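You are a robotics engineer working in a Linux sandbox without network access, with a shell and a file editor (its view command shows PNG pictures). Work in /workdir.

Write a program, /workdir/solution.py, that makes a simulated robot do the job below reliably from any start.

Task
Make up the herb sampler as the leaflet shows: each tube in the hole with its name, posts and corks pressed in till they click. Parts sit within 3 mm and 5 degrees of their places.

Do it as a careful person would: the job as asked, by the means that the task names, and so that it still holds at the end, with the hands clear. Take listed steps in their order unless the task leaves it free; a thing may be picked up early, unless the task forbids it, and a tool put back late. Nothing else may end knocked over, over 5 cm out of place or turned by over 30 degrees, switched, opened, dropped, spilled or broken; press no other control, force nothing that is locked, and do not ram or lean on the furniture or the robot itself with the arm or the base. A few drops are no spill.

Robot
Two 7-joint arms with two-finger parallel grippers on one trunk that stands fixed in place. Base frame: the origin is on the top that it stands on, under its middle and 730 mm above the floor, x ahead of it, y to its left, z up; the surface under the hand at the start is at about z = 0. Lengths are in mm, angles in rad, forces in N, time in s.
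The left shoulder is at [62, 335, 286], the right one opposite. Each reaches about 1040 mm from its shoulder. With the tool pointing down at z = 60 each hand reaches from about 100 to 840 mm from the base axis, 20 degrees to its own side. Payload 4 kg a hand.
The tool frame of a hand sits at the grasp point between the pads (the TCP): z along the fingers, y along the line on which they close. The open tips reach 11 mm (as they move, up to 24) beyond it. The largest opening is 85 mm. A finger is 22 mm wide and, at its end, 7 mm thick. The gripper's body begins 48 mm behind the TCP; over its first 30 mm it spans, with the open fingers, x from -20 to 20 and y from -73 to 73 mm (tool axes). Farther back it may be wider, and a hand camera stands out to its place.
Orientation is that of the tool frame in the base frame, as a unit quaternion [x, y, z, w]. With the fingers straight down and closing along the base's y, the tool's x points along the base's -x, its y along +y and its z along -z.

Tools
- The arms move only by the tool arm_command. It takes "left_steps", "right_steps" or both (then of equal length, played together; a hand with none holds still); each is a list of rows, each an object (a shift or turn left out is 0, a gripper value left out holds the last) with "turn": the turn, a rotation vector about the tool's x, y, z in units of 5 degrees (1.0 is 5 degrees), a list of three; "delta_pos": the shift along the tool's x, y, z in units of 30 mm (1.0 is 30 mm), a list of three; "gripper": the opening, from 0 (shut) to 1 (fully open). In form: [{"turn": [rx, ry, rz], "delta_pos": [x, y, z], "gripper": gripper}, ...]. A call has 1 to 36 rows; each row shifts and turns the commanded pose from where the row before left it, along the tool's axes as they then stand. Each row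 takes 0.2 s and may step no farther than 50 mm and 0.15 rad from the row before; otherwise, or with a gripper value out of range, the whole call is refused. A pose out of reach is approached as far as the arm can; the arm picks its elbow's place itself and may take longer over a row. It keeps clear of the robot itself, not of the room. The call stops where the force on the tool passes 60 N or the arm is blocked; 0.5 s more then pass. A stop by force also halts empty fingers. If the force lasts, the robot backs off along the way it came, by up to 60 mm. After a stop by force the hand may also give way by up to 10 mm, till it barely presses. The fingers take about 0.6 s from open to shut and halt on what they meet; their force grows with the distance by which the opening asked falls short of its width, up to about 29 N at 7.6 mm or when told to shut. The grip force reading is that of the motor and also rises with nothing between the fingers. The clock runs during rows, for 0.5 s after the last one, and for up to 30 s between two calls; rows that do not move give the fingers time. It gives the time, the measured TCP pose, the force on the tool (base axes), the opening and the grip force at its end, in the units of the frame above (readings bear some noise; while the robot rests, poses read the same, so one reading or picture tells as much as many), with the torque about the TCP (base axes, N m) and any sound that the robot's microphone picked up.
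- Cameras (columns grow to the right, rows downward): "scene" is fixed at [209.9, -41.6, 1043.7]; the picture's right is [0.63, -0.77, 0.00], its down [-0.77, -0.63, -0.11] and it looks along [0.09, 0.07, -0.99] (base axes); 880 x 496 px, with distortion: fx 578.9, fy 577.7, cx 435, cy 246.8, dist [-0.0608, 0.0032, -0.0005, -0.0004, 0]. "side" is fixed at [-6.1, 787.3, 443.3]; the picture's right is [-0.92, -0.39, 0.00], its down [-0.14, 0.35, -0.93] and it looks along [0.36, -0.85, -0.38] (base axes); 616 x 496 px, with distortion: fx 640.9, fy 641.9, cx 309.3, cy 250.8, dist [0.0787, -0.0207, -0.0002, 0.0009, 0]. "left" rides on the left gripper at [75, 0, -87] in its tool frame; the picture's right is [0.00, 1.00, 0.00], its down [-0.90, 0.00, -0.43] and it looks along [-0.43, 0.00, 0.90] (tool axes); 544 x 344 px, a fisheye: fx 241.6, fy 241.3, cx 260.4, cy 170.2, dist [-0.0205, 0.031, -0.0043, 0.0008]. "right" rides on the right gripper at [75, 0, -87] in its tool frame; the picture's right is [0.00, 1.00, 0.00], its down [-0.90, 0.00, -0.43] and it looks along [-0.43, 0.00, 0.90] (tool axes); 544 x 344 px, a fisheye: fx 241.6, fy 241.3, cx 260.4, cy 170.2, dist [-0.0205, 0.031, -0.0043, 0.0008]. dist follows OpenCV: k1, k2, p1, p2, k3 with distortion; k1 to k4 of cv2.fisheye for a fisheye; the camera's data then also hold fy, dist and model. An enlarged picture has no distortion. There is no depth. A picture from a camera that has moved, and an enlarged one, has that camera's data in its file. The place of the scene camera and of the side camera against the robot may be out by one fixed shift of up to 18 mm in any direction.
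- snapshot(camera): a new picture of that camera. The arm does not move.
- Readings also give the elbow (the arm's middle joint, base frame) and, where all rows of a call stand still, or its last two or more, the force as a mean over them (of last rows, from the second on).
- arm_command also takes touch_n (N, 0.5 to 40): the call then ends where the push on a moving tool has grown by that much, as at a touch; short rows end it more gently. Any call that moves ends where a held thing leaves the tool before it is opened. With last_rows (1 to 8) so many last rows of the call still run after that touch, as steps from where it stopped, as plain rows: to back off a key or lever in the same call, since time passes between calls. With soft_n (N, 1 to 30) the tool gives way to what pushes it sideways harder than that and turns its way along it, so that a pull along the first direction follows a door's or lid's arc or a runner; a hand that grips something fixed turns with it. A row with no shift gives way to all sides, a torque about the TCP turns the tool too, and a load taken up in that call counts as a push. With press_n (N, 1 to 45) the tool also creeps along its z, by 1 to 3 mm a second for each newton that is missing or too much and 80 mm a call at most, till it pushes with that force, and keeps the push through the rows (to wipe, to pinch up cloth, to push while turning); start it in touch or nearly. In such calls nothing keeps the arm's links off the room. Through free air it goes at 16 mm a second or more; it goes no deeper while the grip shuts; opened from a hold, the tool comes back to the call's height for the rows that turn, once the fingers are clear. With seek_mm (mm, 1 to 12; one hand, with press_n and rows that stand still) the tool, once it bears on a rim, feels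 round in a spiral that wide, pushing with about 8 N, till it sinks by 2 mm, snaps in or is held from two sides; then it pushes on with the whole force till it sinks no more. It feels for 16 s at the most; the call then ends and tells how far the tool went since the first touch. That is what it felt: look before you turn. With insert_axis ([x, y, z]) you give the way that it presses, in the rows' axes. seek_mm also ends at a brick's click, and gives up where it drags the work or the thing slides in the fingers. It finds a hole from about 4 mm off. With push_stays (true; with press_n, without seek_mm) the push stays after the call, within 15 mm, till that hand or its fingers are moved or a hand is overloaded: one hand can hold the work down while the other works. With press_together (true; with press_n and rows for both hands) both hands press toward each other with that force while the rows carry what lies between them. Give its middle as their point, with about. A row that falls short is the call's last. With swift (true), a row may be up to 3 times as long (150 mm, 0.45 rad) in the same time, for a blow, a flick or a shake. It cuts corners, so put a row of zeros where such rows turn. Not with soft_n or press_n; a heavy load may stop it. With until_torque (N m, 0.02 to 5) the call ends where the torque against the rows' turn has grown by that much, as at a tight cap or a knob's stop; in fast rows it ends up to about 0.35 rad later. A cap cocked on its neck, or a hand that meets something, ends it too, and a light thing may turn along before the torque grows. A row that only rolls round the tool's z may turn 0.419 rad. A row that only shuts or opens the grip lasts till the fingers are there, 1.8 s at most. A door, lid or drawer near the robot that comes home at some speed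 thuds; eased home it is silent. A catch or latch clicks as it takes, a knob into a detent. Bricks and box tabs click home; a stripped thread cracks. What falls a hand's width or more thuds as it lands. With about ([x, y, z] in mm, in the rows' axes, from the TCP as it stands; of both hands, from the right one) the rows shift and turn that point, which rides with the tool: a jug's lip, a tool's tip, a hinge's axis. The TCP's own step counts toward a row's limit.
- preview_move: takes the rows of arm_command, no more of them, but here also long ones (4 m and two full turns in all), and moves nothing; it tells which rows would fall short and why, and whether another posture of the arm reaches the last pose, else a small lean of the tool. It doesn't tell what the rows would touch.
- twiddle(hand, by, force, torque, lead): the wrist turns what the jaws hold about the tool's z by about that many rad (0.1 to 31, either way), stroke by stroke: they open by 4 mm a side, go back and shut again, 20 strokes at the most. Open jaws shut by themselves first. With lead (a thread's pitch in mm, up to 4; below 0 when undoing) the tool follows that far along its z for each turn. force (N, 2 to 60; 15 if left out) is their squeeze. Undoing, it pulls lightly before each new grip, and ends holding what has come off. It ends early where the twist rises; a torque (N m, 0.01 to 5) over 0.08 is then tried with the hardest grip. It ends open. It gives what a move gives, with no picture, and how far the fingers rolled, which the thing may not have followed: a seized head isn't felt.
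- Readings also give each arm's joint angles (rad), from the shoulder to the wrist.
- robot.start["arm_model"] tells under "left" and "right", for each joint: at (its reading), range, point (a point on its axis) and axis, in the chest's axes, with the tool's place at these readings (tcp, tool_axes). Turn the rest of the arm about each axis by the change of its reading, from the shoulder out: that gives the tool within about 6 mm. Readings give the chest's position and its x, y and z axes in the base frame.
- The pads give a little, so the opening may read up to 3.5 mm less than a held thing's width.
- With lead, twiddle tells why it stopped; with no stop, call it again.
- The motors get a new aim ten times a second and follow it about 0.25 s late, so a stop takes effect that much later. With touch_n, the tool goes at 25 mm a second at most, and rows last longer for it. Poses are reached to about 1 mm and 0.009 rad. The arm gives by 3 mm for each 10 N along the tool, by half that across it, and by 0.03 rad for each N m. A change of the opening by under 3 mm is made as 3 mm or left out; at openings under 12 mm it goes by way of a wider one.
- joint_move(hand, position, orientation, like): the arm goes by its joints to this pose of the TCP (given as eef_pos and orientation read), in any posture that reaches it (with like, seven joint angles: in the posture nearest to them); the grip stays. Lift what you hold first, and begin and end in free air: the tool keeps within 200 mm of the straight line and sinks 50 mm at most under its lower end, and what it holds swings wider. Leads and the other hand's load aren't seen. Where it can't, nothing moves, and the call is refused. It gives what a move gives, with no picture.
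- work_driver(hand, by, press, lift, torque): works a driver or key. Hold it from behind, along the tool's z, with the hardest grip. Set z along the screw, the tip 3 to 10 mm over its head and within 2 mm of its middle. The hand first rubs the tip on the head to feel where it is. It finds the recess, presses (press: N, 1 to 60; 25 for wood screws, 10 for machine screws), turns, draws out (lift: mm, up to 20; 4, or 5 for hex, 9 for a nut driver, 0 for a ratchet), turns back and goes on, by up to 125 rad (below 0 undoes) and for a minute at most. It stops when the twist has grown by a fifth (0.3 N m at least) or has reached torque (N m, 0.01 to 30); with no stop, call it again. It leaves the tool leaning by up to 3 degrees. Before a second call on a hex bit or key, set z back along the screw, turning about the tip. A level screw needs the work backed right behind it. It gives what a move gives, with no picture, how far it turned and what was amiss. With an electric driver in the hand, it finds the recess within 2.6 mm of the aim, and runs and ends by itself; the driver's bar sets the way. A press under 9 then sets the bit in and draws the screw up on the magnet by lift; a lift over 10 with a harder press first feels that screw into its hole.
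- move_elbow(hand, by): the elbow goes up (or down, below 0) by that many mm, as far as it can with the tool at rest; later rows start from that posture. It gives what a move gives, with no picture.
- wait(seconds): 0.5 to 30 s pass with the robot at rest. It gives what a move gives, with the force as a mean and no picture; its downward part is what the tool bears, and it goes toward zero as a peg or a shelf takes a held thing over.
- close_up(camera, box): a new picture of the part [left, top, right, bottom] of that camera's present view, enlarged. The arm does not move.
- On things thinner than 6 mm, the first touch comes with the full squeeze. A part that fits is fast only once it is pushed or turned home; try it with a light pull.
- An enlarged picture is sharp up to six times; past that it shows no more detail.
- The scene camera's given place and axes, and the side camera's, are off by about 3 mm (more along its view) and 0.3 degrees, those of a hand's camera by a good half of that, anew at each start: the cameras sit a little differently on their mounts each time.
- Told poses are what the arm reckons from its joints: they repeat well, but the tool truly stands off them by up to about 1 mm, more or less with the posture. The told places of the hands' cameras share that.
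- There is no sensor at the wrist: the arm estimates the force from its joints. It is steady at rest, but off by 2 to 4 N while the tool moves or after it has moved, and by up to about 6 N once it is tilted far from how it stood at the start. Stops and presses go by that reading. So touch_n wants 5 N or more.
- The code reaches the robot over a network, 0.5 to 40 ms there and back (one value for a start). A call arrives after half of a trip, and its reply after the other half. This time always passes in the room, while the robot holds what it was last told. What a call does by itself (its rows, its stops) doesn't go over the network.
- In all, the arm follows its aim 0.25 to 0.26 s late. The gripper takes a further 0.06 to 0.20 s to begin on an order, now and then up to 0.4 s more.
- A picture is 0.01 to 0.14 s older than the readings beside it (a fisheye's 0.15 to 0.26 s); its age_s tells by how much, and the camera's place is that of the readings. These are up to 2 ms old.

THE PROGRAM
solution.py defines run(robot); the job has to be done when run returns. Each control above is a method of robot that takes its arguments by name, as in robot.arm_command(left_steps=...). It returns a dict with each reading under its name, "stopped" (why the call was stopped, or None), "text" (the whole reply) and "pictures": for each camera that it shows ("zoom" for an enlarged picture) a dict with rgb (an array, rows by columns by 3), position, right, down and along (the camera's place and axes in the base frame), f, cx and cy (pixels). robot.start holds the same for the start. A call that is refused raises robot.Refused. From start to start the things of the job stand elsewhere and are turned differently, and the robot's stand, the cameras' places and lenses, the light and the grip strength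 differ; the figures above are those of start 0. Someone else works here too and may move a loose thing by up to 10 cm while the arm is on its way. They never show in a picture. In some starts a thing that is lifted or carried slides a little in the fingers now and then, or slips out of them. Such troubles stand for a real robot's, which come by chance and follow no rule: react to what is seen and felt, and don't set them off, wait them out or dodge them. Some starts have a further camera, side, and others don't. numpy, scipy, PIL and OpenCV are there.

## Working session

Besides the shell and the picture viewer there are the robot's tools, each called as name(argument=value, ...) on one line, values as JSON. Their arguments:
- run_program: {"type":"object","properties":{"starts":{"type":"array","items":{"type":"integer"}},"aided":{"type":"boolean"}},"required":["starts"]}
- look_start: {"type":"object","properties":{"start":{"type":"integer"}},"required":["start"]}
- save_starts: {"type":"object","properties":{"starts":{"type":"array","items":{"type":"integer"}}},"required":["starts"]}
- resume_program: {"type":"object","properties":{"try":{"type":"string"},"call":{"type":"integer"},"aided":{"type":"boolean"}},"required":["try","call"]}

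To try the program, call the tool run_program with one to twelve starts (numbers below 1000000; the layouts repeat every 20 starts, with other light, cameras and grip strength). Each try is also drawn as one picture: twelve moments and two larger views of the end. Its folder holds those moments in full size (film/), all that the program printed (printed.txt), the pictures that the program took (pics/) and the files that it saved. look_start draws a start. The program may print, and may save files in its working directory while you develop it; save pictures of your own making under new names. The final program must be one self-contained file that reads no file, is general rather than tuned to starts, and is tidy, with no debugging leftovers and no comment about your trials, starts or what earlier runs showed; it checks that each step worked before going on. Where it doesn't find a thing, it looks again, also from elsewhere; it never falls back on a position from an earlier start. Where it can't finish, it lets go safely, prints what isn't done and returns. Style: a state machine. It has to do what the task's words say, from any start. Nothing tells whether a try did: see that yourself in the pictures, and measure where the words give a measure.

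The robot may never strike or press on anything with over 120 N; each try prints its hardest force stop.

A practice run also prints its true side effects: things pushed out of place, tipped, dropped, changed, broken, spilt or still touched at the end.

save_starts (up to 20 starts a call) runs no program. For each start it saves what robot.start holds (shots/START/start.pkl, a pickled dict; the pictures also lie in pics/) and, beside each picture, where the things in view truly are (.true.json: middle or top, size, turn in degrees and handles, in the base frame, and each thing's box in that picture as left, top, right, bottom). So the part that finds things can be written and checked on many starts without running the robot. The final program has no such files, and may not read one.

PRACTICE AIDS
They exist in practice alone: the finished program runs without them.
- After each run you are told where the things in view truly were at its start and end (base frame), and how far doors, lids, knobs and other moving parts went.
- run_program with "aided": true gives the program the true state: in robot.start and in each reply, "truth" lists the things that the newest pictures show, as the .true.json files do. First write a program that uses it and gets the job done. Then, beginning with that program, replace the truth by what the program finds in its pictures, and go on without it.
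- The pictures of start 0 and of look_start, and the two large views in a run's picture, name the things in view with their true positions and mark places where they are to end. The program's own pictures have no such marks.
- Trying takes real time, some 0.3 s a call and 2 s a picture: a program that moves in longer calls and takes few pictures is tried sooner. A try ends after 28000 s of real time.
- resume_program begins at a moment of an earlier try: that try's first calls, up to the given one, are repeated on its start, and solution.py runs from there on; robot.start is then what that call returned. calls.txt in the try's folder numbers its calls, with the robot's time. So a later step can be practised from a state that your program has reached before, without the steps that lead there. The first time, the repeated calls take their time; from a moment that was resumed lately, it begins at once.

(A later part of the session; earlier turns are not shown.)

View /workdir/runs/002_start1/pics/000_scene.png

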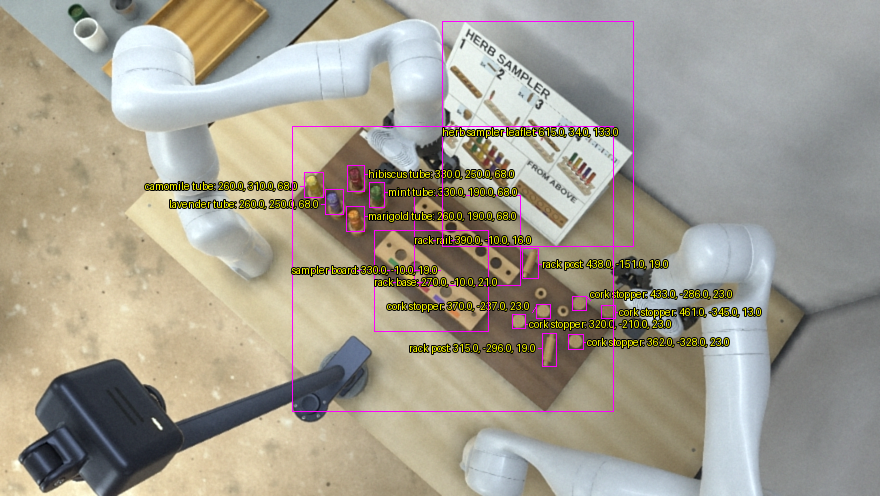

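View /workdir/runs/002_start1/pics/000_side.png

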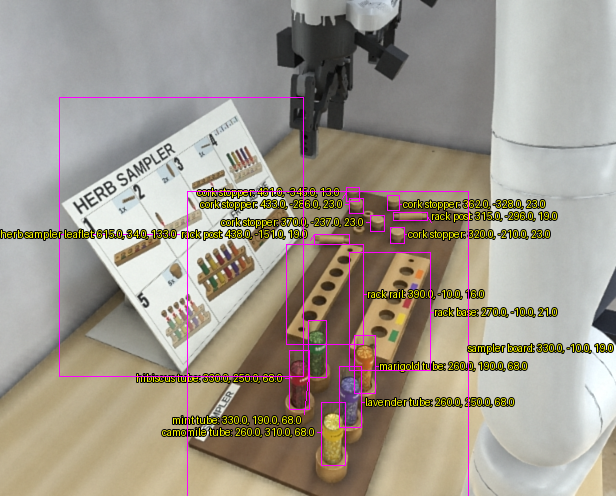

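```bash
cd /workdir; cat > tab.py <<'E'
import json,glob,pickle
for s in range(20):
    T={}
    for f in glob.glob(f'shots/{s}/pics/*.true.json'):
        for t in json.load(open(f))['things']:
            T[(t['name'],tuple(t['centre']))]=t
    st=pickle.load(open(f'shots/{s}/start.pkl','rb'))
    print('==',s,list(st['pictures']),st['left_eef_pos'],st['right_eef_pos'], st['pictures']['scene']['position'], st['chest position'])
    for k in sorted(T):
        t=T[k]; print('  ',t['name'],t['centre'],t['size'],t['yaw'],t['tilt'],t['foot_top_z'])
E
python3 tab.py | head -330
```

```text
== 0 ['scene', 'right', 'left', 'side'] [363.6, 98.5, 354.4] [494.1, -225.9, 272.2] [ 209.9  -41.6 1043.7] [-0.0, -0.0, 285.8]
   camomile tube [260.0, 360.0, 68.0] [25.0, 25.0, 115.0] -105.0 0 [10.0, 125.0]
   cork stopper [326.0, -136.0, 23.0] [28.0, 28.0, 25.0] -109.0 0 [10.0, 35.0]
   cork stopper [354.0, -204.0, 23.0] [28.0, 28.0, 25.0] 151.0 0 [10.0, 35.0]
   cork stopper [374.0, -267.0, 23.0] [28.0, 28.0, 25.0] -65.0 0 [10.0, 35.0]
   cork stopper [404.0, -318.0, 23.0] [28.0, 28.0, 25.0] -164.0 0 [10.0, 35.0]
   cork stopper [518.0, -254.0, 14.0] [28.0, 28.0, 25.0] 123.0 90 [-3.0, 30.0]
   herb sampler leaflet [588.0, 105.0, 133.0] [420.0, 193.0, 265.0] -96.0 0 [0.0, 265.0]
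   hibiscus tube [330.0, 300.0, 68.0] [25.0, 25.0, 115.0] -90.0 0 [10.0, 125.0]
   lavender tube [260.0, 300.0, 68.0] [25.0, 25.0, 115.0] -75.0 0 [10.0, 125.0]
   marigold tube [260.0, 240.0, 68.0] [25.0, 25.0, 115.0] -60.0 0 [10.0, 125.0]
   mint tube [330.0, 240.0, 68.0] [25.0, 25.0, 115.0] -120.0 0 [10.0, 125.0]
   rack base [270.0, 40.0, 21.0] [270.0, 64.0, 22.0] -90.0 0 [10.0, 32.0]
   rack post [250.0, -142.0, 19.0] [18.0, 18.0, 70.0] 113.0 90 [10.0, 28.0]
   rack post [371.0, -151.0, 19.0] [18.0, 18.0, 70.0] -162.0 90 [10.0, 28.0]
   rack rail [408.0, 72.0, 16.0] [270.0, 42.0, 12.0] -101.0 0 [10.0, 22.0]
   sampler board [330.0, 40.0, 19.0] [720.0, 240.0, 38.0] -90.0 0 [0.0, 38.0]
== 1 ['scene', 'right', 'left', 'side'] [366.0, 87.9, 357.4] [419.4, -345.7, 335.5] [  50.7 -194.7 1373. ] [0.0, -0.1, 285.7]
   camomile tube [260.0, 310.0, 68.0] [25.0, 25.0, 115.0] -105.0 0 [10.0, 125.0]
   cork stopper [320.0, -210.0, 23.0] [28.0, 28.0, 25.0] -90.0 0 [10.0, 35.0]
   cork stopper [362.0, -328.0, 23.0] [28.0, 28.0, 25.0] -114.0 0 [10.0, 35.0]
   cork stopper [370.0, -237.0, 23.0] [28.0, 28.0, 25.0] 92.0 0 [10.0, 35.0]
   cork stopper [433.0, -286.0, 23.0] [28.0, 28.0, 25.0] 21.0 0 [10.0, 35.0]
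   cork stopper [461.0, -345.0, 13.0] [28.0, 28.0, 25.0] 89.0 0 [0.0, 25.0]
   herb sampler leaflet [615.0, 34.0, 133.0] [420.0, 193.0, 265.0] -92.0 0 [0.0, 265.0]
   hibiscus tube [330.0, 250.0, 68.0] [25.0, 25.0, 115.0] -90.0 0 [10.0, 125.0]
   lavender tube [260.0, 250.0, 68.0] [25.0, 25.0, 115.0] -75.0 0 [10.0, 125.0]
   marigold tube [260.0, 190.0, 68.0] [25.0, 25.0, 115.0] -60.0 0 [10.0, 125.0]
   mint tube [330.0, 190.0, 68.0] [25.0, 25.0, 115.0] -120.0 0 [10.0, 125.0]
   rack base [270.0, -10.0, 21.0] [270.0, 64.0, 22.0] -90.0 0 [10.0, 32.0]
   rack post [315.0, -296.0, 19.0] [18.0, 18.0, 70.0] 116.0 90 [8.0, 29.0]
   rack post [438.0, -151.0, 19.0] [18.0, 18.0, 70.0] 106.0 90 [8.0, 29.0]
   rack rail [390.0, -10.0, 16.0] [270.0, 42.0, 12.0] -90.0 0 [10.0, 22.0]
   sampler board [330.0, -10.0, 19.0] [720.0, 240.0, 38.0] -90.0 0 [0.0, 38.0]
== 2 ['scene', 'right', 'left', 'side'] [439.4, 135.6, 267.6] [476.6, -261.7, 284.8] [ -51.2 -248.5 1334.9] [0.0, 0.1, 285.8]
   camomile tube [260.0, 360.0, 68.0] [25.0, 25.0, 115.0] -105.0 0 [10.0, 125.0]
   cork stopper [249.0, -148.0, 23.0] [28.0, 28.0, 25.0] -149.0 0 [10.0, 35.0]
   cork stopper [333.0, -24.0, 23.0] [28.0, 28.0, 25.0] -85.0 0 [10.0, 35.0]
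   cork stopper [348.0, -373.0, 13.0] [28.0, 28.0, 25.0] -89.0 180 [0.0, 25.0]
   cork stopper [379.0, -277.0, 23.0] [28.0, 28.0, 25.0] 83.0 0 [10.0, 35.0]
   cork stopper [507.0, -260.0, 13.0] [28.0, 28.0, 25.0] 101.0 180 [0.0, 25.0]
   herb sampler leaflet [622.0, 66.0, 133.0] [420.0, 193.0, 265.0] -88.0 0 [0.0, 265.0]
   hibiscus tube [330.0, 300.0, 68.0] [25.0, 25.0, 115.0] -90.0 0 [10.0, 125.0]
   lavender tube [260.0, 300.0, 68.0] [25.0, 25.0, 115.0] -75.0 0 [10.0, 125.0]
   marigold tube [260.0, 240.0, 68.0] [25.0, 25.0, 115.0] -60.0 0 [10.0, 125.0]
   mint tube [330.0, 240.0, 68.0] [25.0, 25.0, 115.0] -120.0 0 [10.0, 125.0]
   rack base [270.0, 40.0, 21.0] [270.0, 64.0, 22.0] -90.0 0 [10.0, 32.0]
   rack post [329.0, -256.0, 19.0] [18.0, 18.0, 70.0] 90.0 90 [8.0, 29.0]
   rack post [448.0, 1.0, 19.0] [18.0, 18.0, 70.0] -144.0 90 [8.0, 29.0]
   rack rail [390.0, 40.0, 16.0] [270.0, 42.0, 12.0] -90.0 0 [10.0, 22.0]
   sampler board [330.0, 40.0, 19.0] [720.0, 240.0, 38.0] -90.0 0 [0.0, 38.0]
== 3 ['scene', 'right', 'left', 'side'] [466.9, 278.2, 315.7] [431.0, -161.8, 285.4] [ 159.5  146.5 1037.4] [0.0, 0.0, 285.8]
   camomile tube [260.0, 410.0, 68.0] [25.0, 25.0, 115.0] -105.0 0 [10.0, 125.0]
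   cork stopper [271.0, -76.0, 23.0] [28.0, 28.0, 25.0] 17.0 0 [10.0, 35.0]
   cork stopper [322.0, -203.0, 23.0] [28.0, 28.0, 25.0] -142.0 0 [10.0, 35.0]
   cork stopper [373.0, -136.0, 23.0] [28.0, 28.0, 25.0] 45.0 0 [10.0, 35.0]
   cork stopper [439.0, -250.0, 23.0] [28.0, 28.0, 25.0] 73.0 0 [10.0, 35.0]
   cork stopper [468.0, 5.0, 14.0] [28.0, 28.0, 25.0] 88.0 90 [-3.0, 30.0]
   herb sampler leaflet [608.0, 164.0, 133.0] [420.0, 193.0, 265.0] -84.0 0 [0.0, 265.0]
   hibiscus tube [330.0, 350.0, 68.0] [25.0, 25.0, 115.0] -90.0 0 [10.0, 125.0]
   lavender tube [260.0, 350.0, 68.0] [25.0, 25.0, 115.0] -75.0 0 [10.0, 125.0]
   marigold tube [260.0, 290.0, 68.0] [25.0, 25.0, 115.0] -60.0 0 [10.0, 125.0]
   mint tube [330.0, 290.0, 68.0] [25.0, 25.0, 115.0] -120.0 0 [10.0, 125.0]
   rack base [270.0, 90.0, 21.0] [270.0, 64.0, 22.0] -90.0 0 [10.0, 32.0]
   rack post [347.0, -64.0, 19.0] [18.0, 18.0, 70.0] -127.0 90 [10.0, 28.0]
   rack post [396.0, -227.0, 19.0] [18.0, 18.0, 70.0] -173.0 90 [10.0, 28.0]
   rack rail [434.0, 176.0, 16.0] [270.0, 42.0, 12.0] -93.0 0 [10.0, 22.0]
   sampler board [330.0, 90.0, 19.0] [720.0, 240.0, 38.0] -90.0 0 [0.0, 38.0]
== 4 ['scene', 'right', 'left', 'side'] [425.0, 176.0, 296.6] [456.1, -296.1, 304.5] [ 187.4  -32.  1031.5] [-0.0, -0.0, 285.8]
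   camomile tube [260.0, 360.0, 68.0] [25.0, 25.0, 115.0] -105.0 0 [10.0, 125.0]
   cork stopper [282.0, -203.0, 23.0] [28.0, 28.0, 25.0] -55.0 0 [10.0, 35.0]
   cork stopper [335.0, 81.0, 23.0] [28.0, 28.0, 25.0] 36.0 0 [10.0, 35.0]
   cork stopper [340.0, -309.0, 23.0] [28.0, 28.0, 25.0] -159.0 0 [10.0, 35.0]
   cork stopper [377.0, -189.0, 23.0] [28.0, 28.0, 25.0] 161.0 0 [10.0, 35.0]
   cork stopper [396.0, -310.0, 23.0] [28.0, 28.0, 25.0] 137.0 0 [10.0, 35.0]
   herb sampler leaflet [609.0, 106.0, 133.0] [420.0, 193.0, 265.0] -85.0 0 [0.0, 265.0]
   hibiscus tube [330.0, 300.0, 68.0] [25.0, 25.0, 115.0] -90.0 0 [10.0, 125.0]
   lavender tube [260.0, 300.0, 68.0] [25.0, 25.0, 115.0] -75.0 0 [10.0, 125.0]
   marigold tube [260.0, 240.0, 68.0] [25.0, 25.0, 115.0] -60.0 0 [10.0, 125.0]
   mint tube [330.0, 240.0, 68.0] [25.0, 25.0, 115.0] -120.0 0 [10.0, 125.0]
   rack base [270.0, 40.0, 21.0] [270.0, 64.0, 22.0] -90.0 0 [10.0, 32.0]
   rack post [338.0, -87.0, 19.0] [18.0, 18.0, 70.0] -180.0 90 [10.0, 28.0]
   rack post [377.0, -265.0, 19.0] [18.0, 18.0, 70.0] 148.0 90 [10.0, 28.0]
   rack rail [390.0, 40.0, 16.0] [270.0, 42.0, 12.0] -90.0 0 [10.0, 22.0]
   sampler board [330.0, 40.0, 19.0] [720.0, 240.0, 38.0] -90.0 0 [0.0, 38.0]
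== 5 ['scene', 'right', 'left', 'side'] [432.3, 157.0, 336.6] [463.5, -284.2, 349.9] [-41.5 118.6 965.2] [0.0, 0.0, 285.7]
   camomile tube [260.0, 360.0, 68.0] [25.0, 25.0, 115.0] -105.0 0 [10.0, 125.0]
   cork stopper [255.0, -220.0, 23.0] [28.0, 28.0, 25.0] -90.0 0 [10.0, 35.0]
   cork stopper [327.0, -261.0, 23.0] [28.0, 28.0, 25.0] 46.0 0 [10.0, 35.0]
   cork stopper [333.0, -148.0, 23.0] [28.0, 28.0, 25.0] -143.0 0 [10.0, 35.0]
   cork stopper [335.0, -343.0, 14.0] [28.0, 28.0, 25.0] 160.0 90 [-1.0, 29.0]
   cork stopper [444.0, -210.0, 23.0] [28.0, 28.0, 25.0] 65.0 0 [10.0, 35.0]
   herb sampler leaflet [625.0, 45.0, 133.0] [420.0, 193.0, 265.0] -91.0 0 [0.0, 265.0]
   hibiscus tube [330.0, 300.0, 68.0] [25.0, 25.0, 115.0] -90.0 0 [10.0, 125.0]
   lavender tube [260.0, 300.0, 68.0] [25.0, 25.0, 115.0] -75.0 0 [10.0, 125.0]
   marigold tube [260.0, 240.0, 68.0] [25.0, 25.0, 115.0] -60.0 0 [10.0, 125.0]
   mint tube [330.0, 240.0, 68.0] [25.0, 25.0, 115.0] -120.0 0 [10.0, 125.0]
   rack base [270.0, 40.0, 21.0] [270.0, 64.0, 22.0] -90.0 0 [10.0, 32.0]
   rack post [391.0, -193.0, 19.0] [18.0, 18.0, 70.0] 91.0 90 [8.0, 29.0]
   rack post [499.0, -194.0, 9.0] [18.0, 18.0, 70.0] -50.0 90 [-2.0, 20.0]
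   rack rail [402.0, 79.0, 16.0] [270.0, 42.0, 12.0] -83.0 0 [10.0, 22.0]
   sampler board [330.0, 40.0, 19.0] [720.0, 240.0, 38.0] -90.0 0 [0.0, 38.0]
== 6 ['scene', 'right', 'left', 'side'] [367.6, 79.5, 338.0] [418.1, -191.0, 332.8] [  49.5 -207.7  997.7] [0.1, -0.1, 285.7]
   camomile tube [260.0, 360.0, 68.0] [25.0, 25.0, 115.0] -105.0 0 [10.0, 125.0]
   cork stopper [280.0, -381.0, 13.0] [28.0, 28.0, 25.0] -177.0 180 [0.0, 25.0]
   cork stopper [286.0, -266.0, 23.0] [28.0, 28.0, 25.0] 100.0 0 [10.0, 35.0]
   cork stopper [393.0, -331.0, 13.0] [28.0, 28.0, 25.0] -160.0 0 [0.0, 25.0]
   cork stopper [408.0, -266.0, 23.0] [28.0, 28.0, 25.0] -8.0 0 [10.0, 35.0]
   cork stopper [436.0, -22.0, 23.0] [28.0, 28.0, 25.0] -130.0 0 [10.0, 35.0]
   herb sampler leaflet [587.0, -30.0, 133.0] [420.0, 193.0, 265.0] -90.0 0 [0.0, 265.0]
   hibiscus tube [330.0, 300.0, 68.0] [25.0, 25.0, 115.0] -90.0 0 [10.0, 125.0]
   lavender tube [260.0, 300.0, 68.0] [25.0, 25.0, 115.0] -75.0 0 [10.0, 125.0]
   marigold tube [260.0, 240.0, 68.0] [25.0, 25.0, 115.0] -60.0 0 [10.0, 125.0]
   mint tube [330.0, 240.0, 68.0] [25.0, 25.0, 115.0] -120.0 0 [10.0, 125.0]
   rack base [270.0, 40.0, 21.0] [270.0, 64.0, 22.0] -90.0 0 [10.0, 32.0]
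   rack post [272.0, -126.0, 19.0] [18.0, 18.0, 70.0] -133.0 90 [10.0, 28.0]
   rack post [393.0, -98.0, 19.0] [18.0, 18.0, 70.0] -125.0 90 [10.0, 28.0]
   rack rail [417.0, 187.0, 16.0] [270.0, 42.0, 12.0] 80.0 0 [10.0, 22.0]
   sampler board [330.0, 40.0, 19.0] [720.0, 240.0, 38.0] -90.0 0 [0.0, 38.0]
== 7 ['scene', 'right', 'left', 'side'] [538.0, 76.0, 356.0] [458.4, -292.5, 296.2] [ 104.  -124.5 1015.8] [0.0, 0.1, 285.8]
   camomile tube [260.0, 360.0, 68.0] [25.0, 25.0, 115.0] -105.0 0 [10.0, 125.0]
   cork stopper [254.0, -211.0, 23.0] [28.0, 28.0, 25.0] 180.0 0 [10.0, 35.0]
   cork stopper [260.0, -266.0, 23.0] [28.0, 28.0, 25.0] 39.0 0 [10.0, 35.0]
   cork stopper [292.0, -314.0, 23.0] [28.0, 28.0, 25.0] -85.0 0 [10.0, 35.0]
   cork stopper [403.0, -334.0, 13.0] [28.0, 28.0, 25.0] 5.0 68 [-7.0, 33.0]
   cork stopper [449.0, 14.0, 23.0] [28.0, 28.0, 25.0] -21.0 0 [10.0, 35.0]
   herb sampler leaflet [599.0, -55.0, 133.0] [420.0, 193.0, 265.0] -86.0 0 [0.0, 265.0]
   hibiscus tube [330.0, 300.0, 68.0] [25.0, 25.0, 115.0] -90.0 0 [10.0, 125.0]
   lavender tube [260.0, 300.0, 68.0] [25.0, 25.0, 115.0] -75.0 0 [10.0, 125.0]
   marigold tube [260.0, 240.0, 68.0] [25.0, 25.0, 115.0] -60.0 0 [10.0, 125.0]
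   mint tube [330.0, 240.0, 68.0] [25.0, 25.0, 115.0] -120.0 0 [10.0, 125.0]
   rack base [270.0, 40.0, 21.0] [270.0, 64.0, 22.0] -90.0 0 [10.0, 32.0]
   rack post [429.0, -188.0, 19.0] [18.0, 18.0, 70.0] 167.0 90 [8.0, 29.0]
   rack post [438.0, -42.0, 19.0] [18.0, 18.0, 70.0] -137.0 90 [8.0, 29.0]
   rack rail [366.0, -13.0, 16.0] [270.0, 42.0, 12.0] 93.0 0 [10.0, 22.0]
   sampler board [330.0, 40.0, 19.0] [720.0, 240.0, 38.0] -90.0 0 [0.0, 38.0]
== 8 ['scene', 'right', 'left', 'side'] [426.5, 172.2, 339.0] [439.1, -136.7, 300.0] [  61.6   68.  1023.1] [0.0, -0.0, 285.8]
   camomile tube [210.0, 410.0, 68.0] [25.0, 25.0, 115.0] -105.0 0 [10.0, 125.0]
   cork stopper [228.0, -133.0, 23.0] [28.0, 28.0, 25.0] 85.0 0 [10.0, 35.0]
   cork stopper [310.0, -218.0, 23.0] [28.0, 28.0, 25.0] 157.0 0 [10.0, 35.0]
   cork stopper [343.0, -138.0, 23.0] [28.0, 28.0, 25.0] -162.0 0 [10.0, 35.0]
   cork stopper [376.0, -261.0, 23.0] [28.0, 28.0, 25.0] -4.0 0 [10.0, 35.0]
   cork stopper [461.0, -112.0, 13.0] [28.0, 28.0, 25.0] 19.0 180 [0.0, 25.0]
   herb sampler leaflet [565.0, 19.0, 133.0] [420.0, 193.0, 265.0] -87.0 0 [0.0, 265.0]
   hibiscus tube [280.0, 350.0, 68.0] [25.0, 25.0, 115.0] -90.0 0 [10.0, 125.0]
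   lavender tube [210.0, 350.0, 68.0] [25.0, 25.0, 115.0] -75.0 0 [10.0, 125.0]
   marigold tube [210.0, 290.0, 68.0] [25.0, 25.0, 115.0] -60.0 0 [10.0, 125.0]
   mint tube [280.0, 290.0, 68.0] [25.0, 25.0, 115.0] -120.0 0 [10.0, 125.0]
   rack base [220.0, 90.0, 21.0] [270.0, 64.0, 22.0] -90.0 0 [10.0, 32.0]
   rack post [259.0, -258.0, 19.0] [18.0, 18.0, 70.0] -151.0 90 [10.0, 28.0]
   rack post [283.0, 30.0, 19.0] [18.0, 18.0, 70.0] 153.0 90 [10.0, 28.0]
   rack rail [340.0, 90.0, 16.0] [270.0, 42.0, 12.0] -90.0 0 [10.0, 22.0]
   sampler board [280.0, 90.0, 19.0] [720.0, 240.0, 38.0] -90.0 0 [0.0, 38.0]
== 9 ['scene', 'right', 'left', 'side'] [459.5, 10.3, 361.4] [462.2, -424.0, 278.8] [  28.9  -36.9 1012.9] [0.1, 0.1, 285.7]
   camomile tube [260.0, 260.0, 68.0] [25.0, 25.0, 115.0] -105.0 0 [10.0, 125.0]
   cork stopper [287.0, -332.0, 23.0] [28.0, 28.0, 25.0] -54.0 0 [10.0, 35.0]
   cork stopper [308.0, -238.0, 23.0] [28.0, 28.0, 25.0] -168.0 0 [10.0, 35.0]
   cork stopper [335.0, -474.0, 13.0] [28.0, 28.0, 25.0] -33.0 180 [0.0, 25.0]
   cork stopper [347.0, -309.0, 23.0] [28.0, 28.0, 25.0] -168.0 0 [10.0, 35.0]
   cork stopper [424.0, -343.0, 23.0] [28.0, 28.0, 25.0] 140.0 0 [10.0, 35.0]
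   herb sampler leaflet [617.0, -82.0, 133.0] [420.0, 193.0, 265.0] -93.0 0 [0.0, 265.0]
   hibiscus tube [330.0, 200.0, 68.0] [25.0, 25.0, 115.0] -90.0 0 [10.0, 125.0]
   lavender tube [260.0, 200.0, 68.0] [25.0, 25.0, 115.0] -75.0 0 [10.0, 125.0]
   marigold tube [260.0, 140.0, 68.0] [25.0, 25.0, 115.0] -60.0 0 [10.0, 125.0]
   mint tube [330.0, 140.0, 68.0] [25.0, 25.0, 115.0] -120.0 0 [10.0, 125.0]
   rack base [270.0, -60.0, 21.0] [270.0, 64.0, 22.0] -90.0 0 [10.0, 32.0]
   rack post [363.0, -380.0, 19.0] [18.0, 18.0, 70.0] 164.0 90 [10.0, 28.0]
   rack post [424.0, -125.0, 19.0] [18.0, 18.0, 70.0] 140.0 90 [10.0, 28.0]
   rack rail [412.0, 112.0, 16.0] [270.0, 42.0, 12.0] -95.0 0 [10.0, 22.0]
   sampler board [330.0, -60.0, 19.0] [720.0, 240.0, 38.0] -90.0 0 [0.0, 38.0]
== 10 ['scene', 'right', 'left', 'side'] [430.5, 161.2, 326.9] [416.6, -194.9, 357.3] [  65.5   72.4 1027.1] [0.1, 0.1, 285.8]
   camomile tube [260.0, 360.0, 68.0] [25.0, 25.0, 115.0] -105.0 0 [10.0, 125.0]
   cork stopper [255.0, -280.0, 23.0] [28.0, 28.0, 25.0] -90.0 0 [10.0, 35.0]
   cork stopper [265.0, -149.0, 23.0] [28.0, 28.0, 25.0] 118.0 0 [10.0, 35.0]
   cork stopper [310.0, -309.0, 23.0] [28.0, 28.0, 25.0] -130.0 0 [10.0, 35.0]
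   cork stopper [335.0, -157.0, 23.0] [28.0, 28.0, 25.0] 38.0 0 [10.0, 35.0]
   cork stopper [402.0, -334.0, 13.0] [28.0, 28.0, 25.0] -176.0 68 [-7.0, 33.0]
   herb sampler leaflet [602.0, -9.0, 133.0] [420.0, 193.0, 265.0] -89.0 0 [0.0, 265.0]
   hibiscus tube [330.0, 300.0, 68.0] [25.0, 25.0, 115.0] -90.0 0 [10.0, 125.0]
   lavender tube [260.0, 300.0, 68.0] [25.0, 25.0, 115.0] -75.0 0 [10.0, 125.0]
   marigold tube [260.0, 240.0, 68.0] [25.0, 25.0, 115.0] -60.0 0 [10.0, 125.0]
   mint tube [330.0, 240.0, 68.0] [25.0, 25.0, 115.0] -120.0 0 [10.0, 125.0]
   rack base [270.0, 40.0, 21.0] [270.0, 64.0, 22.0] -90.0 0 [10.0, 32.0]
   rack post [310.0, -237.0, 19.0] [18.0, 18.0, 70.0] 131.0 90 [8.0, 29.0]
   rack post [339.0, 33.0, 19.0] [18.0, 18.0, 70.0] -142.0 90 [8.0, 29.0]
   rack rail [390.0, 40.0, 16.0] [270.0, 42.0, 12.0] -90.0 0 [10.0, 22.0]
   sampler board [330.0, 40.0, 19.0] [720.0, 240.0, 38.0] -90.0 0 [0.0, 38.0]
== 11 ['scene', 'right', 'left', 'side'] [541.2, 44.5, 296.9] [461.0, -424.3, 319.0] [ 55.9  40.9 997.7] [0.0, 0.1, 285.8]
   camomile tube [260.0, 260.0, 68.0] [25.0, 25.0, 115.0] -105.0 0 [10.0, 125.0]
   cork stopper [267.0, -253.0, 23.0] [28.0, 28.0, 25.0] 158.0 0 [10.0, 35.0]
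   cork stopper [318.0, -394.0, 23.0] [28.0, 28.0, 25.0] 147.0 0 [10.0, 35.0]
   cork stopper [378.0, -390.0, 23.0] [28.0, 28.0, 25.0] 125.0 0 [10.0, 35.0]
   cork stopper [378.0, -318.0, 23.0] [28.0, 28.0, 25.0] -59.0 0 [10.0, 35.0]
   cork stopper [466.0, -171.0, 13.0] [28.0, 28.0, 25.0] -107.0 68 [-10.0, 36.0]
   herb sampler leaflet [585.0, -60.0, 133.0] [420.0, 193.0, 265.0] -90.0 0 [0.0, 265.0]
   hibiscus tube [330.0, 200.0, 68.0] [25.0, 25.0, 115.0] -90.0 0 [10.0, 125.0]
   lavender tube [260.0, 200.0, 68.0] [25.0, 25.0, 115.0] -75.0 0 [10.0, 125.0]
   marigold tube [260.0, 140.0, 68.0] [25.0, 25.0, 115.0] -60.0 0 [10.0, 125.0]
   mint tube [330.0, 140.0, 68.0] [25.0, 25.0, 115.0] -120.0 0 [10.0, 125.0]
   rack base [270.0, -60.0, 21.0] [270.0, 64.0, 22.0] -90.0 0 [10.0, 32.0]
   rack post [285.0, -340.0, 19.0] [18.0, 18.0, 70.0] 156.0 90 [8.0, 29.0]
   rack post [472.0, -268.0, 9.0] [18.0, 18.0, 70.0] -20.0 90 [-2.0, 19.0]
   rack rail [416.0, 19.0, 16.0] [270.0, 42.0, 12.0] 99.0 0 [10.0, 22.0]
   sampler board [330.0, -60.0, 19.0] [720.0, 240.0, 38.0] -90.0 0 [0.0, 38.0]
== 12 ['scene', 'right', 'left', 'side'] [540.4, 55.7, 286.2] [512.9, -545.5, 252.4] [  57.   -82.1 1070.2] [0.1, -0.1, 285.8]
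   camomile tube [260.0, 260.0, 68.0] [25.0, 25.0, 115.0] -105.0 0 [10.0, 125.0]
   cork stopper [277.0, -225.0, 23.0] [28.0, 28.0, 25.0] -165.0 0 [10.0, 35.0]
   cork stopper [320.0, -260.0, 23.0] [28.0, 28.0, 25.0] -90.0 0 [10.0, 35.0]
   cork stopper [335.0, -347.0, 23.0] [28.0, 28.0, 25.0] 94.0 0 [10.0, 35.0]
   cork stopper [392.0, -415.0, 23.0] [28.0, 28.0, 25.0] 10.0 0 [10.0, 35.0]
   cork stopper [500.0, -395.0, 13.0] [28.0, 28.0, 25.0] -89.0 180 [0.0, 25.0]
   herb sampler leaflet [602.0, -119.0, 133.0] [420.0, 193.0, 265.0] -92.0 0 [0.0, 265.0]
   hibiscus tube [330.0, 200.0, 68.0] [25.0, 25.0, 115.0] -90.0 0 [10.0, 125.0]
   lavender tube [260.0, 200.0, 68.0] [25.0, 25.0, 115.0] -75.0 0 [10.0, 125.0]
   marigold tube [260.0, 140.0, 68.0] [25.0, 25.0, 115.0] -60.0 0 [10.0, 125.0]
   mint tube [330.0, 140.0, 68.0] [25.0, 25.0, 115.0] -120.0 0 [10.0, 125.0]
   rack base [270.0, -60.0, 21.0] [270.0, 64.0, 22.0] -90.0 0 [10.0, 32.0]
   rack post [250.0, -350.0, 19.0] [18.0, 18.0, 70.0] 159.0 90 [10.0, 28.0]
   rack post [372.0, -224.0, 19.0] [18.0, 18.0, 70.0] -171.0 90 [10.0, 28.0]
   rack rail [390.0, -60.0, 16.0] [270.0, 42.0, 12.0] -90.0 0 [10.0, 22.0]
   sampler board [330.0, -60.0, 19.0] [720.0, 240.0, 38.0] -90.0 0 [0.0, 38.0]
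== 13 ['scene', 'right', 'left', 'side'] [506.5, 311.7, 274.6] [444.8, -116.5, 269.4] [-8.500e+01  6.000e-01  7.932e+02] [-0.0, 0.1, 285.8]
   camomile tube [260.0, 410.0, 68.0] [25.0, 25.0, 115.0] -105.0 0 [10.0, 125.0]
   cork stopper [302.0, -116.0, 23.0] [28.0, 28.0, 25.0] 168.0 0 [10.0, 35.0]
   cork stopper [325.0, -164.0, 23.0] [28.0, 28.0, 25.0] 95.0 0 [10.0, 35.0]
   cork stopper [335.0, -50.0, 23.0] [28.0, 28.0, 25.0] 2.0 0 [10.0, 35.0]
   cork stopper [336.0, -288.0, 14.0] [28.0, 28.0, 25.0] 180.0 90 [-6.0, 33.0]
   cork stopper [446.0, -221.0, 23.0] [28.0, 28.0, 25.0] -40.0 0 [10.0, 35.0]
   herb sampler leaflet [576.0, 36.0, 133.0] [420.0, 193.0, 265.0] -94.0 0 [0.0, 265.0]
   hibiscus tube [330.0, 350.0, 68.0] [25.0, 25.0, 115.0] -90.0 0 [10.0, 125.0]
   lavender tube [260.0, 350.0, 68.0] [25.0, 25.0, 115.0] -75.0 0 [10.0, 125.0]
   marigold tube [260.0, 290.0, 68.0] [25.0, 25.0, 115.0] -60.0 0 [10.0, 125.0]
   mint tube [330.0, 290.0, 68.0] [25.0, 25.0, 115.0] -120.0 0 [10.0, 125.0]
   rack base [270.0, 90.0, 21.0] [270.0, 64.0, 22.0] -90.0 0 [10.0, 32.0]
   rack post [267.0, -323.0, 9.0] [18.0, 18.0, 70.0] 89.0 90 [-2.0, 21.0]
   rack post [386.0, -132.0, 19.0] [18.0, 18.0, 70.0] -136.0 90 [10.0, 28.0]
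   rack rail [407.0, 188.0, 16.0] [270.0, 42.0, 12.0] -98.0 0 [10.0, 22.0]
   sampler board [330.0, 90.0, 19.0] [720.0, 240.0, 38.0] -90.0 0 [0.0, 38.0]
== 14 ['scene', 'right', 'left', 'side'] [443.5, 121.6, 263.8] [475.6, -262.8, 290.5] [-16.1  80.2 982.3] [0.0, 0.2, 285.8]
   camomile tube [260.0, 360.0, 68.0] [25.0, 25.0, 115.0] -105.0 0 [10.0, 125.0]
   cork stopper [273.0, -237.0, 23.0] [28.0, 28.0, 25.0] -75.0 0 [10.0, 35.0]
   cork stopper [286.0, -160.0, 23.0] [28.0, 28.0, 25.0] -166.0 0 [10.0, 35.0]
   cork stopper [338.0, -300.0, 23.0] [28.0, 28.0, 25.0] -108.0 0 [10.0, 35.0]
   cork stopper [409.0, -293.0, 23.0] [28.0, 28.0, 25.0] 25.0 0 [10.0, 35.0]
   cork stopper [448.0, -1.0, 23.0] [28.0, 28.0, 25.0] -65.0 0 [10.0, 35.0]
   herb sampler leaflet [606.0, -15.0, 133.0] [420.0, 193.0, 265.0] -94.0 0 [0.0, 265.0]
   hibiscus tube [330.0, 300.0, 68.0] [25.0, 25.0, 115.0] -90.0 0 [10.0, 125.0]
   lavender tube [260.0, 300.0, 68.0] [25.0, 25.0, 115.0] -75.0 0 [10.0, 125.0]
   marigold tube [260.0, 240.0, 68.0] [25.0, 25.0, 115.0] -60.0 0 [10.0, 125.0]
   mint tube [330.0, 240.0, 68.0] [25.0, 25.0, 115.0] -120.0 0 [10.0, 125.0]
   rack base [270.0, 40.0, 21.0] [270.0, 64.0, 22.0] -90.0 0 [10.0, 32.0]
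   rack post [341.0, -59.0, 19.0] [18.0, 18.0, 70.0] 153.0 90 [10.0, 28.0]
   rack post [363.0, -200.0, 19.0] [18.0, 18.0, 70.0] 157.0 90 [10.0, 28.0]
   rack rail [390.0, 40.0, 16.0] [270.0, 42.0, 12.0] -90.0 0 [10.0, 22.0]
   sampler board [330.0, 40.0, 19.0] [720.0, 240.0, 38.0] -90.0 0 [0.0, 38.0]
== 15 ['scene', 'right', 'left', 'side'] [488.6, 237.0, 267.4] [427.5, -170.2, 283.0] [ 110.6   51.2 1013.1] [0.1, -0.0, 285.7]
   camomile tube [260.0, 410.0, 68.0] [25.0, 25.0, 115.0] -105.0 0 [10.0, 125.0]
   cork stopper [298.0, -103.0, 23.0] [28.0, 28.0, 25.0] -37.0 0 [10.0, 35.0]
   cork stopper [326.0, -208.0, 23.0] [28.0, 28.0, 25.0] 21.0 0 [10.0, 35.0]
   cork stopper [344.0, -34.0, 23.0] [28.0, 28.0, 25.0] 138.0 0 [10.0, 35.0]
   cork stopper [385.0, -144.0, 23.0] [28.0, 28.0, 25.0] -3.0 0 [10.0, 35.0]
   cork stopper [405.0, -241.0, 23.0] [28.0, 28.0, 25.0] -27.0 0 [10.0, 35.0]
   herb sampler leaflet [615.0, 76.0, 133.0] [420.0, 193.0, 265.0] -86.0 0 [0.0, 265.0]
   hibiscus tube [330.0, 350.0, 68.0] [25.0, 25.0, 115.0] -90.0 0 [10.0, 125.0]
   lavender tube [260.0, 350.0, 68.0] [25.0, 25.0, 115.0] -75.0 0 [10.0, 125.0]
   marigold tube [260.0, 290.0, 68.0] [25.0, 25.0, 115.0] -60.0 0 [10.0, 125.0]
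   mint tube [330.0, 290.0, 68.0] [25.0, 25.0, 115.0] -120.0 0 [10.0, 125.0]
   rack base [270.0, 90.0, 21.0] [270.0, 64.0, 22.0] -90.0 0 [10.0, 32.0]
   rack post [357.0, -258.0, 19.0] [18.0, 18.0, 70.0] 170.0 90 [8.0, 29.0]
   rack post [496.0, -87.0, 9.0] [18.0, 18.0, 70.0] 162.0 90 [-4.0, 22.0]
   rack rail [448.0, 213.0, 16.0] [270.0, 42.0, 12.0] 87.0 0 [10.0, 22.0]
   sampler board [330.0, 90.0, 19.0] [720.0, 240.0, 38.0] -90.0 0 [0.0, 38.0]
== 16 ['scene', 'right', 'left', 'side'] [453.6, 72.5, 351.2] [546.0, -373.8, 261.9] [  17.1   -8.  1069.6] [-0.0, -0.1, 285.7]
   camomile tube [210.0, 360.0, 68.0] [25.0, 25.0, 115.0] -105.0 0 [10.0, 125.0]
   cork stopper [218.0, -282.0, 23.0] [28.0, 28.0, 25.0] -90.0 0 [10.0, 35.0]
   cork stopper [339.0, -315.0, 23.0] [28.0, 28.0, 25.0] 3.0 0 [10.0, 35.0]
   cork stopper [370.0, -206.0, 23.0] [28.0, 28.0, 25.0] -106.0 0 [10.0, 35.0]
   cork stopper [414.0, -131.0, 13.0] [28.0, 28.0, 25.0] -100.0 67 [-5.0, 31.0]
   cork stopper [415.0, -258.0, 13.0] [28.0, 28.0, 25.0] 78.0 67 [-10.0, 36.0]
   herb sampler leaflet [570.0, 8.0, 133.0] [420.0, 193.0, 265.0] -89.0 0 [0.0, 265.0]
   hibiscus tube [280.0, 300.0, 68.0] [25.0, 25.0, 115.0] -90.0 0 [10.0, 125.0]
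   lavender tube [210.0, 300.0, 68.0] [25.0, 25.0, 115.0] -75.0 0 [10.0, 125.0]
   marigold tube [210.0, 240.0, 68.0] [25.0, 25.0, 115.0] -60.0 0 [10.0, 125.0]
   mint tube [280.0, 240.0, 68.0] [25.0, 25.0, 115.0] -120.0 0 [10.0, 125.0]
   rack base [220.0, 40.0, 21.0] [270.0, 64.0, 22.0] -90.0 0 [10.0, 32.0]
   rack post [287.0, -258.0, 19.0] [18.0, 18.0, 70.0] -105.0 90 [8.0, 29.0]
   rack post [333.0, -118.0, 19.0] [18.0, 18.0, 70.0] 123.0 90 [8.0, 29.0]
   rack rail [340.0, 40.0, 16.0] [270.0, 42.0, 12.0] -90.0 0 [10.0, 22.0]
   sampler board [280.0, 40.0, 19.0] [720.0, 240.0, 38.0] -90.0 0 [0.0, 38.0]
== 17 ['scene', 'right', 'left', 'side'] [439.4, 135.5, 289.8] [482.8, -249.7, 290.2] [-95.8 -68.7 957.8] [-0.2, 0.1, 285.8]
   camomile tube [210.0, 360.0, 68.0] [25.0, 25.0, 115.0] -105.0 0 [10.0, 125.0]
   cork stopper [205.0, -280.0, 23.0] [28.0, 28.0, 25.0] -90.0 0 [10.0, 35.0]
   cork stopper [241.0, -231.0, 23.0] [28.0, 28.0, 25.0] -135.0 0 [10.0, 35.0]
   cork stopper [306.0, -285.0, 23.0] [28.0, 28.0, 25.0] 151.0 0 [10.0, 35.0]
   cork stopper [391.0, -208.0, 23.0] [28.0, 28.0, 25.0] -17.0 0 [10.0, 35.0]
   cork stopper [410.0, -129.0, 13.0] [28.0, 28.0, 25.0] -101.0 0 [0.0, 25.0]
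   herb sampler leaflet [568.0, 35.0, 133.0] [420.0, 193.0, 265.0] -90.0 0 [0.0, 265.0]
   hibiscus tube [280.0, 300.0, 68.0] [25.0, 25.0, 115.0] -90.0 0 [10.0, 125.0]
   lavender tube [210.0, 300.0, 68.0] [25.0, 25.0, 115.0] -75.0 0 [10.0, 125.0]
   marigold tube [210.0, 240.0, 68.0] [25.0, 25.0, 115.0] -60.0 0 [10.0, 125.0]
   mint tube [280.0, 240.0, 68.0] [25.0, 25.0, 115.0] -120.0 0 [10.0, 125.0]
   rack base [220.0, 40.0, 21.0] [270.0, 64.0, 22.0] -90.0 0 [10.0, 32.0]
   rack post [323.0, -138.0, 19.0] [18.0, 18.0, 70.0] 93.0 90 [10.0, 28.0]
   rack post [359.0, -267.0, 19.0] [18.0, 18.0, 70.0] 129.0 90 [10.0, 28.0]
   rack rail [307.0, 74.0, 16.0] [270.0, 42.0, 12.0] -90.0 0 [10.0, 22.0]
   sampler board [280.0, 40.0, 19.0] [720.0, 240.0, 38.0] -90.0 0 [0.0, 38.0]
== 18 ['scene', 'right', 'left', 'side'] [469.8, 273.2, 279.4] [458.1, -43.1, 254.6] [  82.8   50.1 1045.3] [0.2, -0.0, 285.7]
   camomile tube [260.0, 410.0, 68.0] [25.0, 25.0, 115.0] -105.0 0 [10.0, 125.0]
   cork stopper [255.0, -170.0, 23.0] [28.0, 28.0, 25.0] -90.0 0 [10.0, 35.0]
   cork stopper [288.0, -226.0, 23.0] [28.0, 28.0, 25.0] 134.0 0 [10.0, 35.0]
   cork stopper [302.0, -102.0, 23.0] [28.0, 28.0, 25.0] -85.0 0 [10.0, 35.0]
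   cork stopper [399.0, -146.0, 23.0] [28.0, 28.0, 25.0] -172.0 0 [10.0, 35.0]
   cork stopper [440.0, -85.0, 23.0] [28.0, 28.0, 25.0] 40.0 0 [10.0, 35.0]
   herb sampler leaflet [629.0, 38.0, 133.0] [420.0, 193.0, 265.0] -90.0 0 [0.0, 265.0]
   hibiscus tube [330.0, 350.0, 68.0] [25.0, 25.0, 115.0] -90.0 0 [10.0, 125.0]
   lavender tube [260.0, 350.0, 68.0] [25.0, 25.0, 115.0] -75.0 0 [10.0, 125.0]
   marigold tube [260.0, 290.0, 68.0] [25.0, 25.0, 115.0] -60.0 0 [10.0, 125.0]
   mint tube [330.0, 290.0, 68.0] [25.0, 25.0, 115.0] -120.0 0 [10.0, 125.0]
   rack base [270.0, 90.0, 21.0] [270.0, 64.0, 22.0] -90.0 0 [10.0, 32.0]
   rack post [366.0, -2.0, 19.0] [18.0, 18.0, 70.0] 133.0 90 [8.0, 29.0]
   rack post [439.0, -253.0, 19.0] [18.0, 18.0, 70.0] -156.0 90 [8.0, 29.0]
   rack rail [412.0, 258.0, 16.0] [270.0, 42.0, 12.0] 97.0 0 [10.0, 22.0]
   sampler board [330.0, 90.0, 19.0] [720.0, 240.0, 38.0] -90.0 0 [0.0, 38.0]
== 19 ['scene', 'right', 'left', 'side'] [423.3, 179.1, 319.8] [383.1, -254.7, 359.1] [  88.5  170.2 1032.8] [-0.0, 0.2, 285.7]
   camomile tube [260.0, 360.0, 68.0] [25.0, 25.0, 115.0] -105.0 0 [10.0, 125.0]
   cork stopper [271.0, -316.0, 23.0] [28.0, 28.0, 25.0] -115.0 0 [10.0, 35.0]
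   cork stopper [332.0, -184.0, 23.0] [28.0, 28.0, 25.0] -132.0 0 [10.0, 35.0]
   cork stopper [356.0, -293.0, 23.0] [28.0, 28.0, 25.0] -72.0 0 [10.0, 35.0]
   cork stopper [425.0, -259.0, 23.0] [28.0, 28.0, 25.0] 180.0 0 [10.0, 35.0]
   cork stopper [471.0, -80.0, 13.0] [28.0, 28.0, 25.0] 94.0 68 [-7.0, 33.0]
```

```bash
cd /workdir; python3 -c "
import cv2,numpy as np
for k in range(0,20,4):
  ims=[cv2.imread(f'shots/{s}/pics/000_scene.png') for s in range(k,k+4)]
  ims=[cv2.resize(i,(880,496)) for i in ims]
  cv2.imwrite(f'pics/scenes{k}.png',np.vstack([np.hstack(ims[:2]),np.hstack(ims[2:])]))
"
```

```text
(no output)
```

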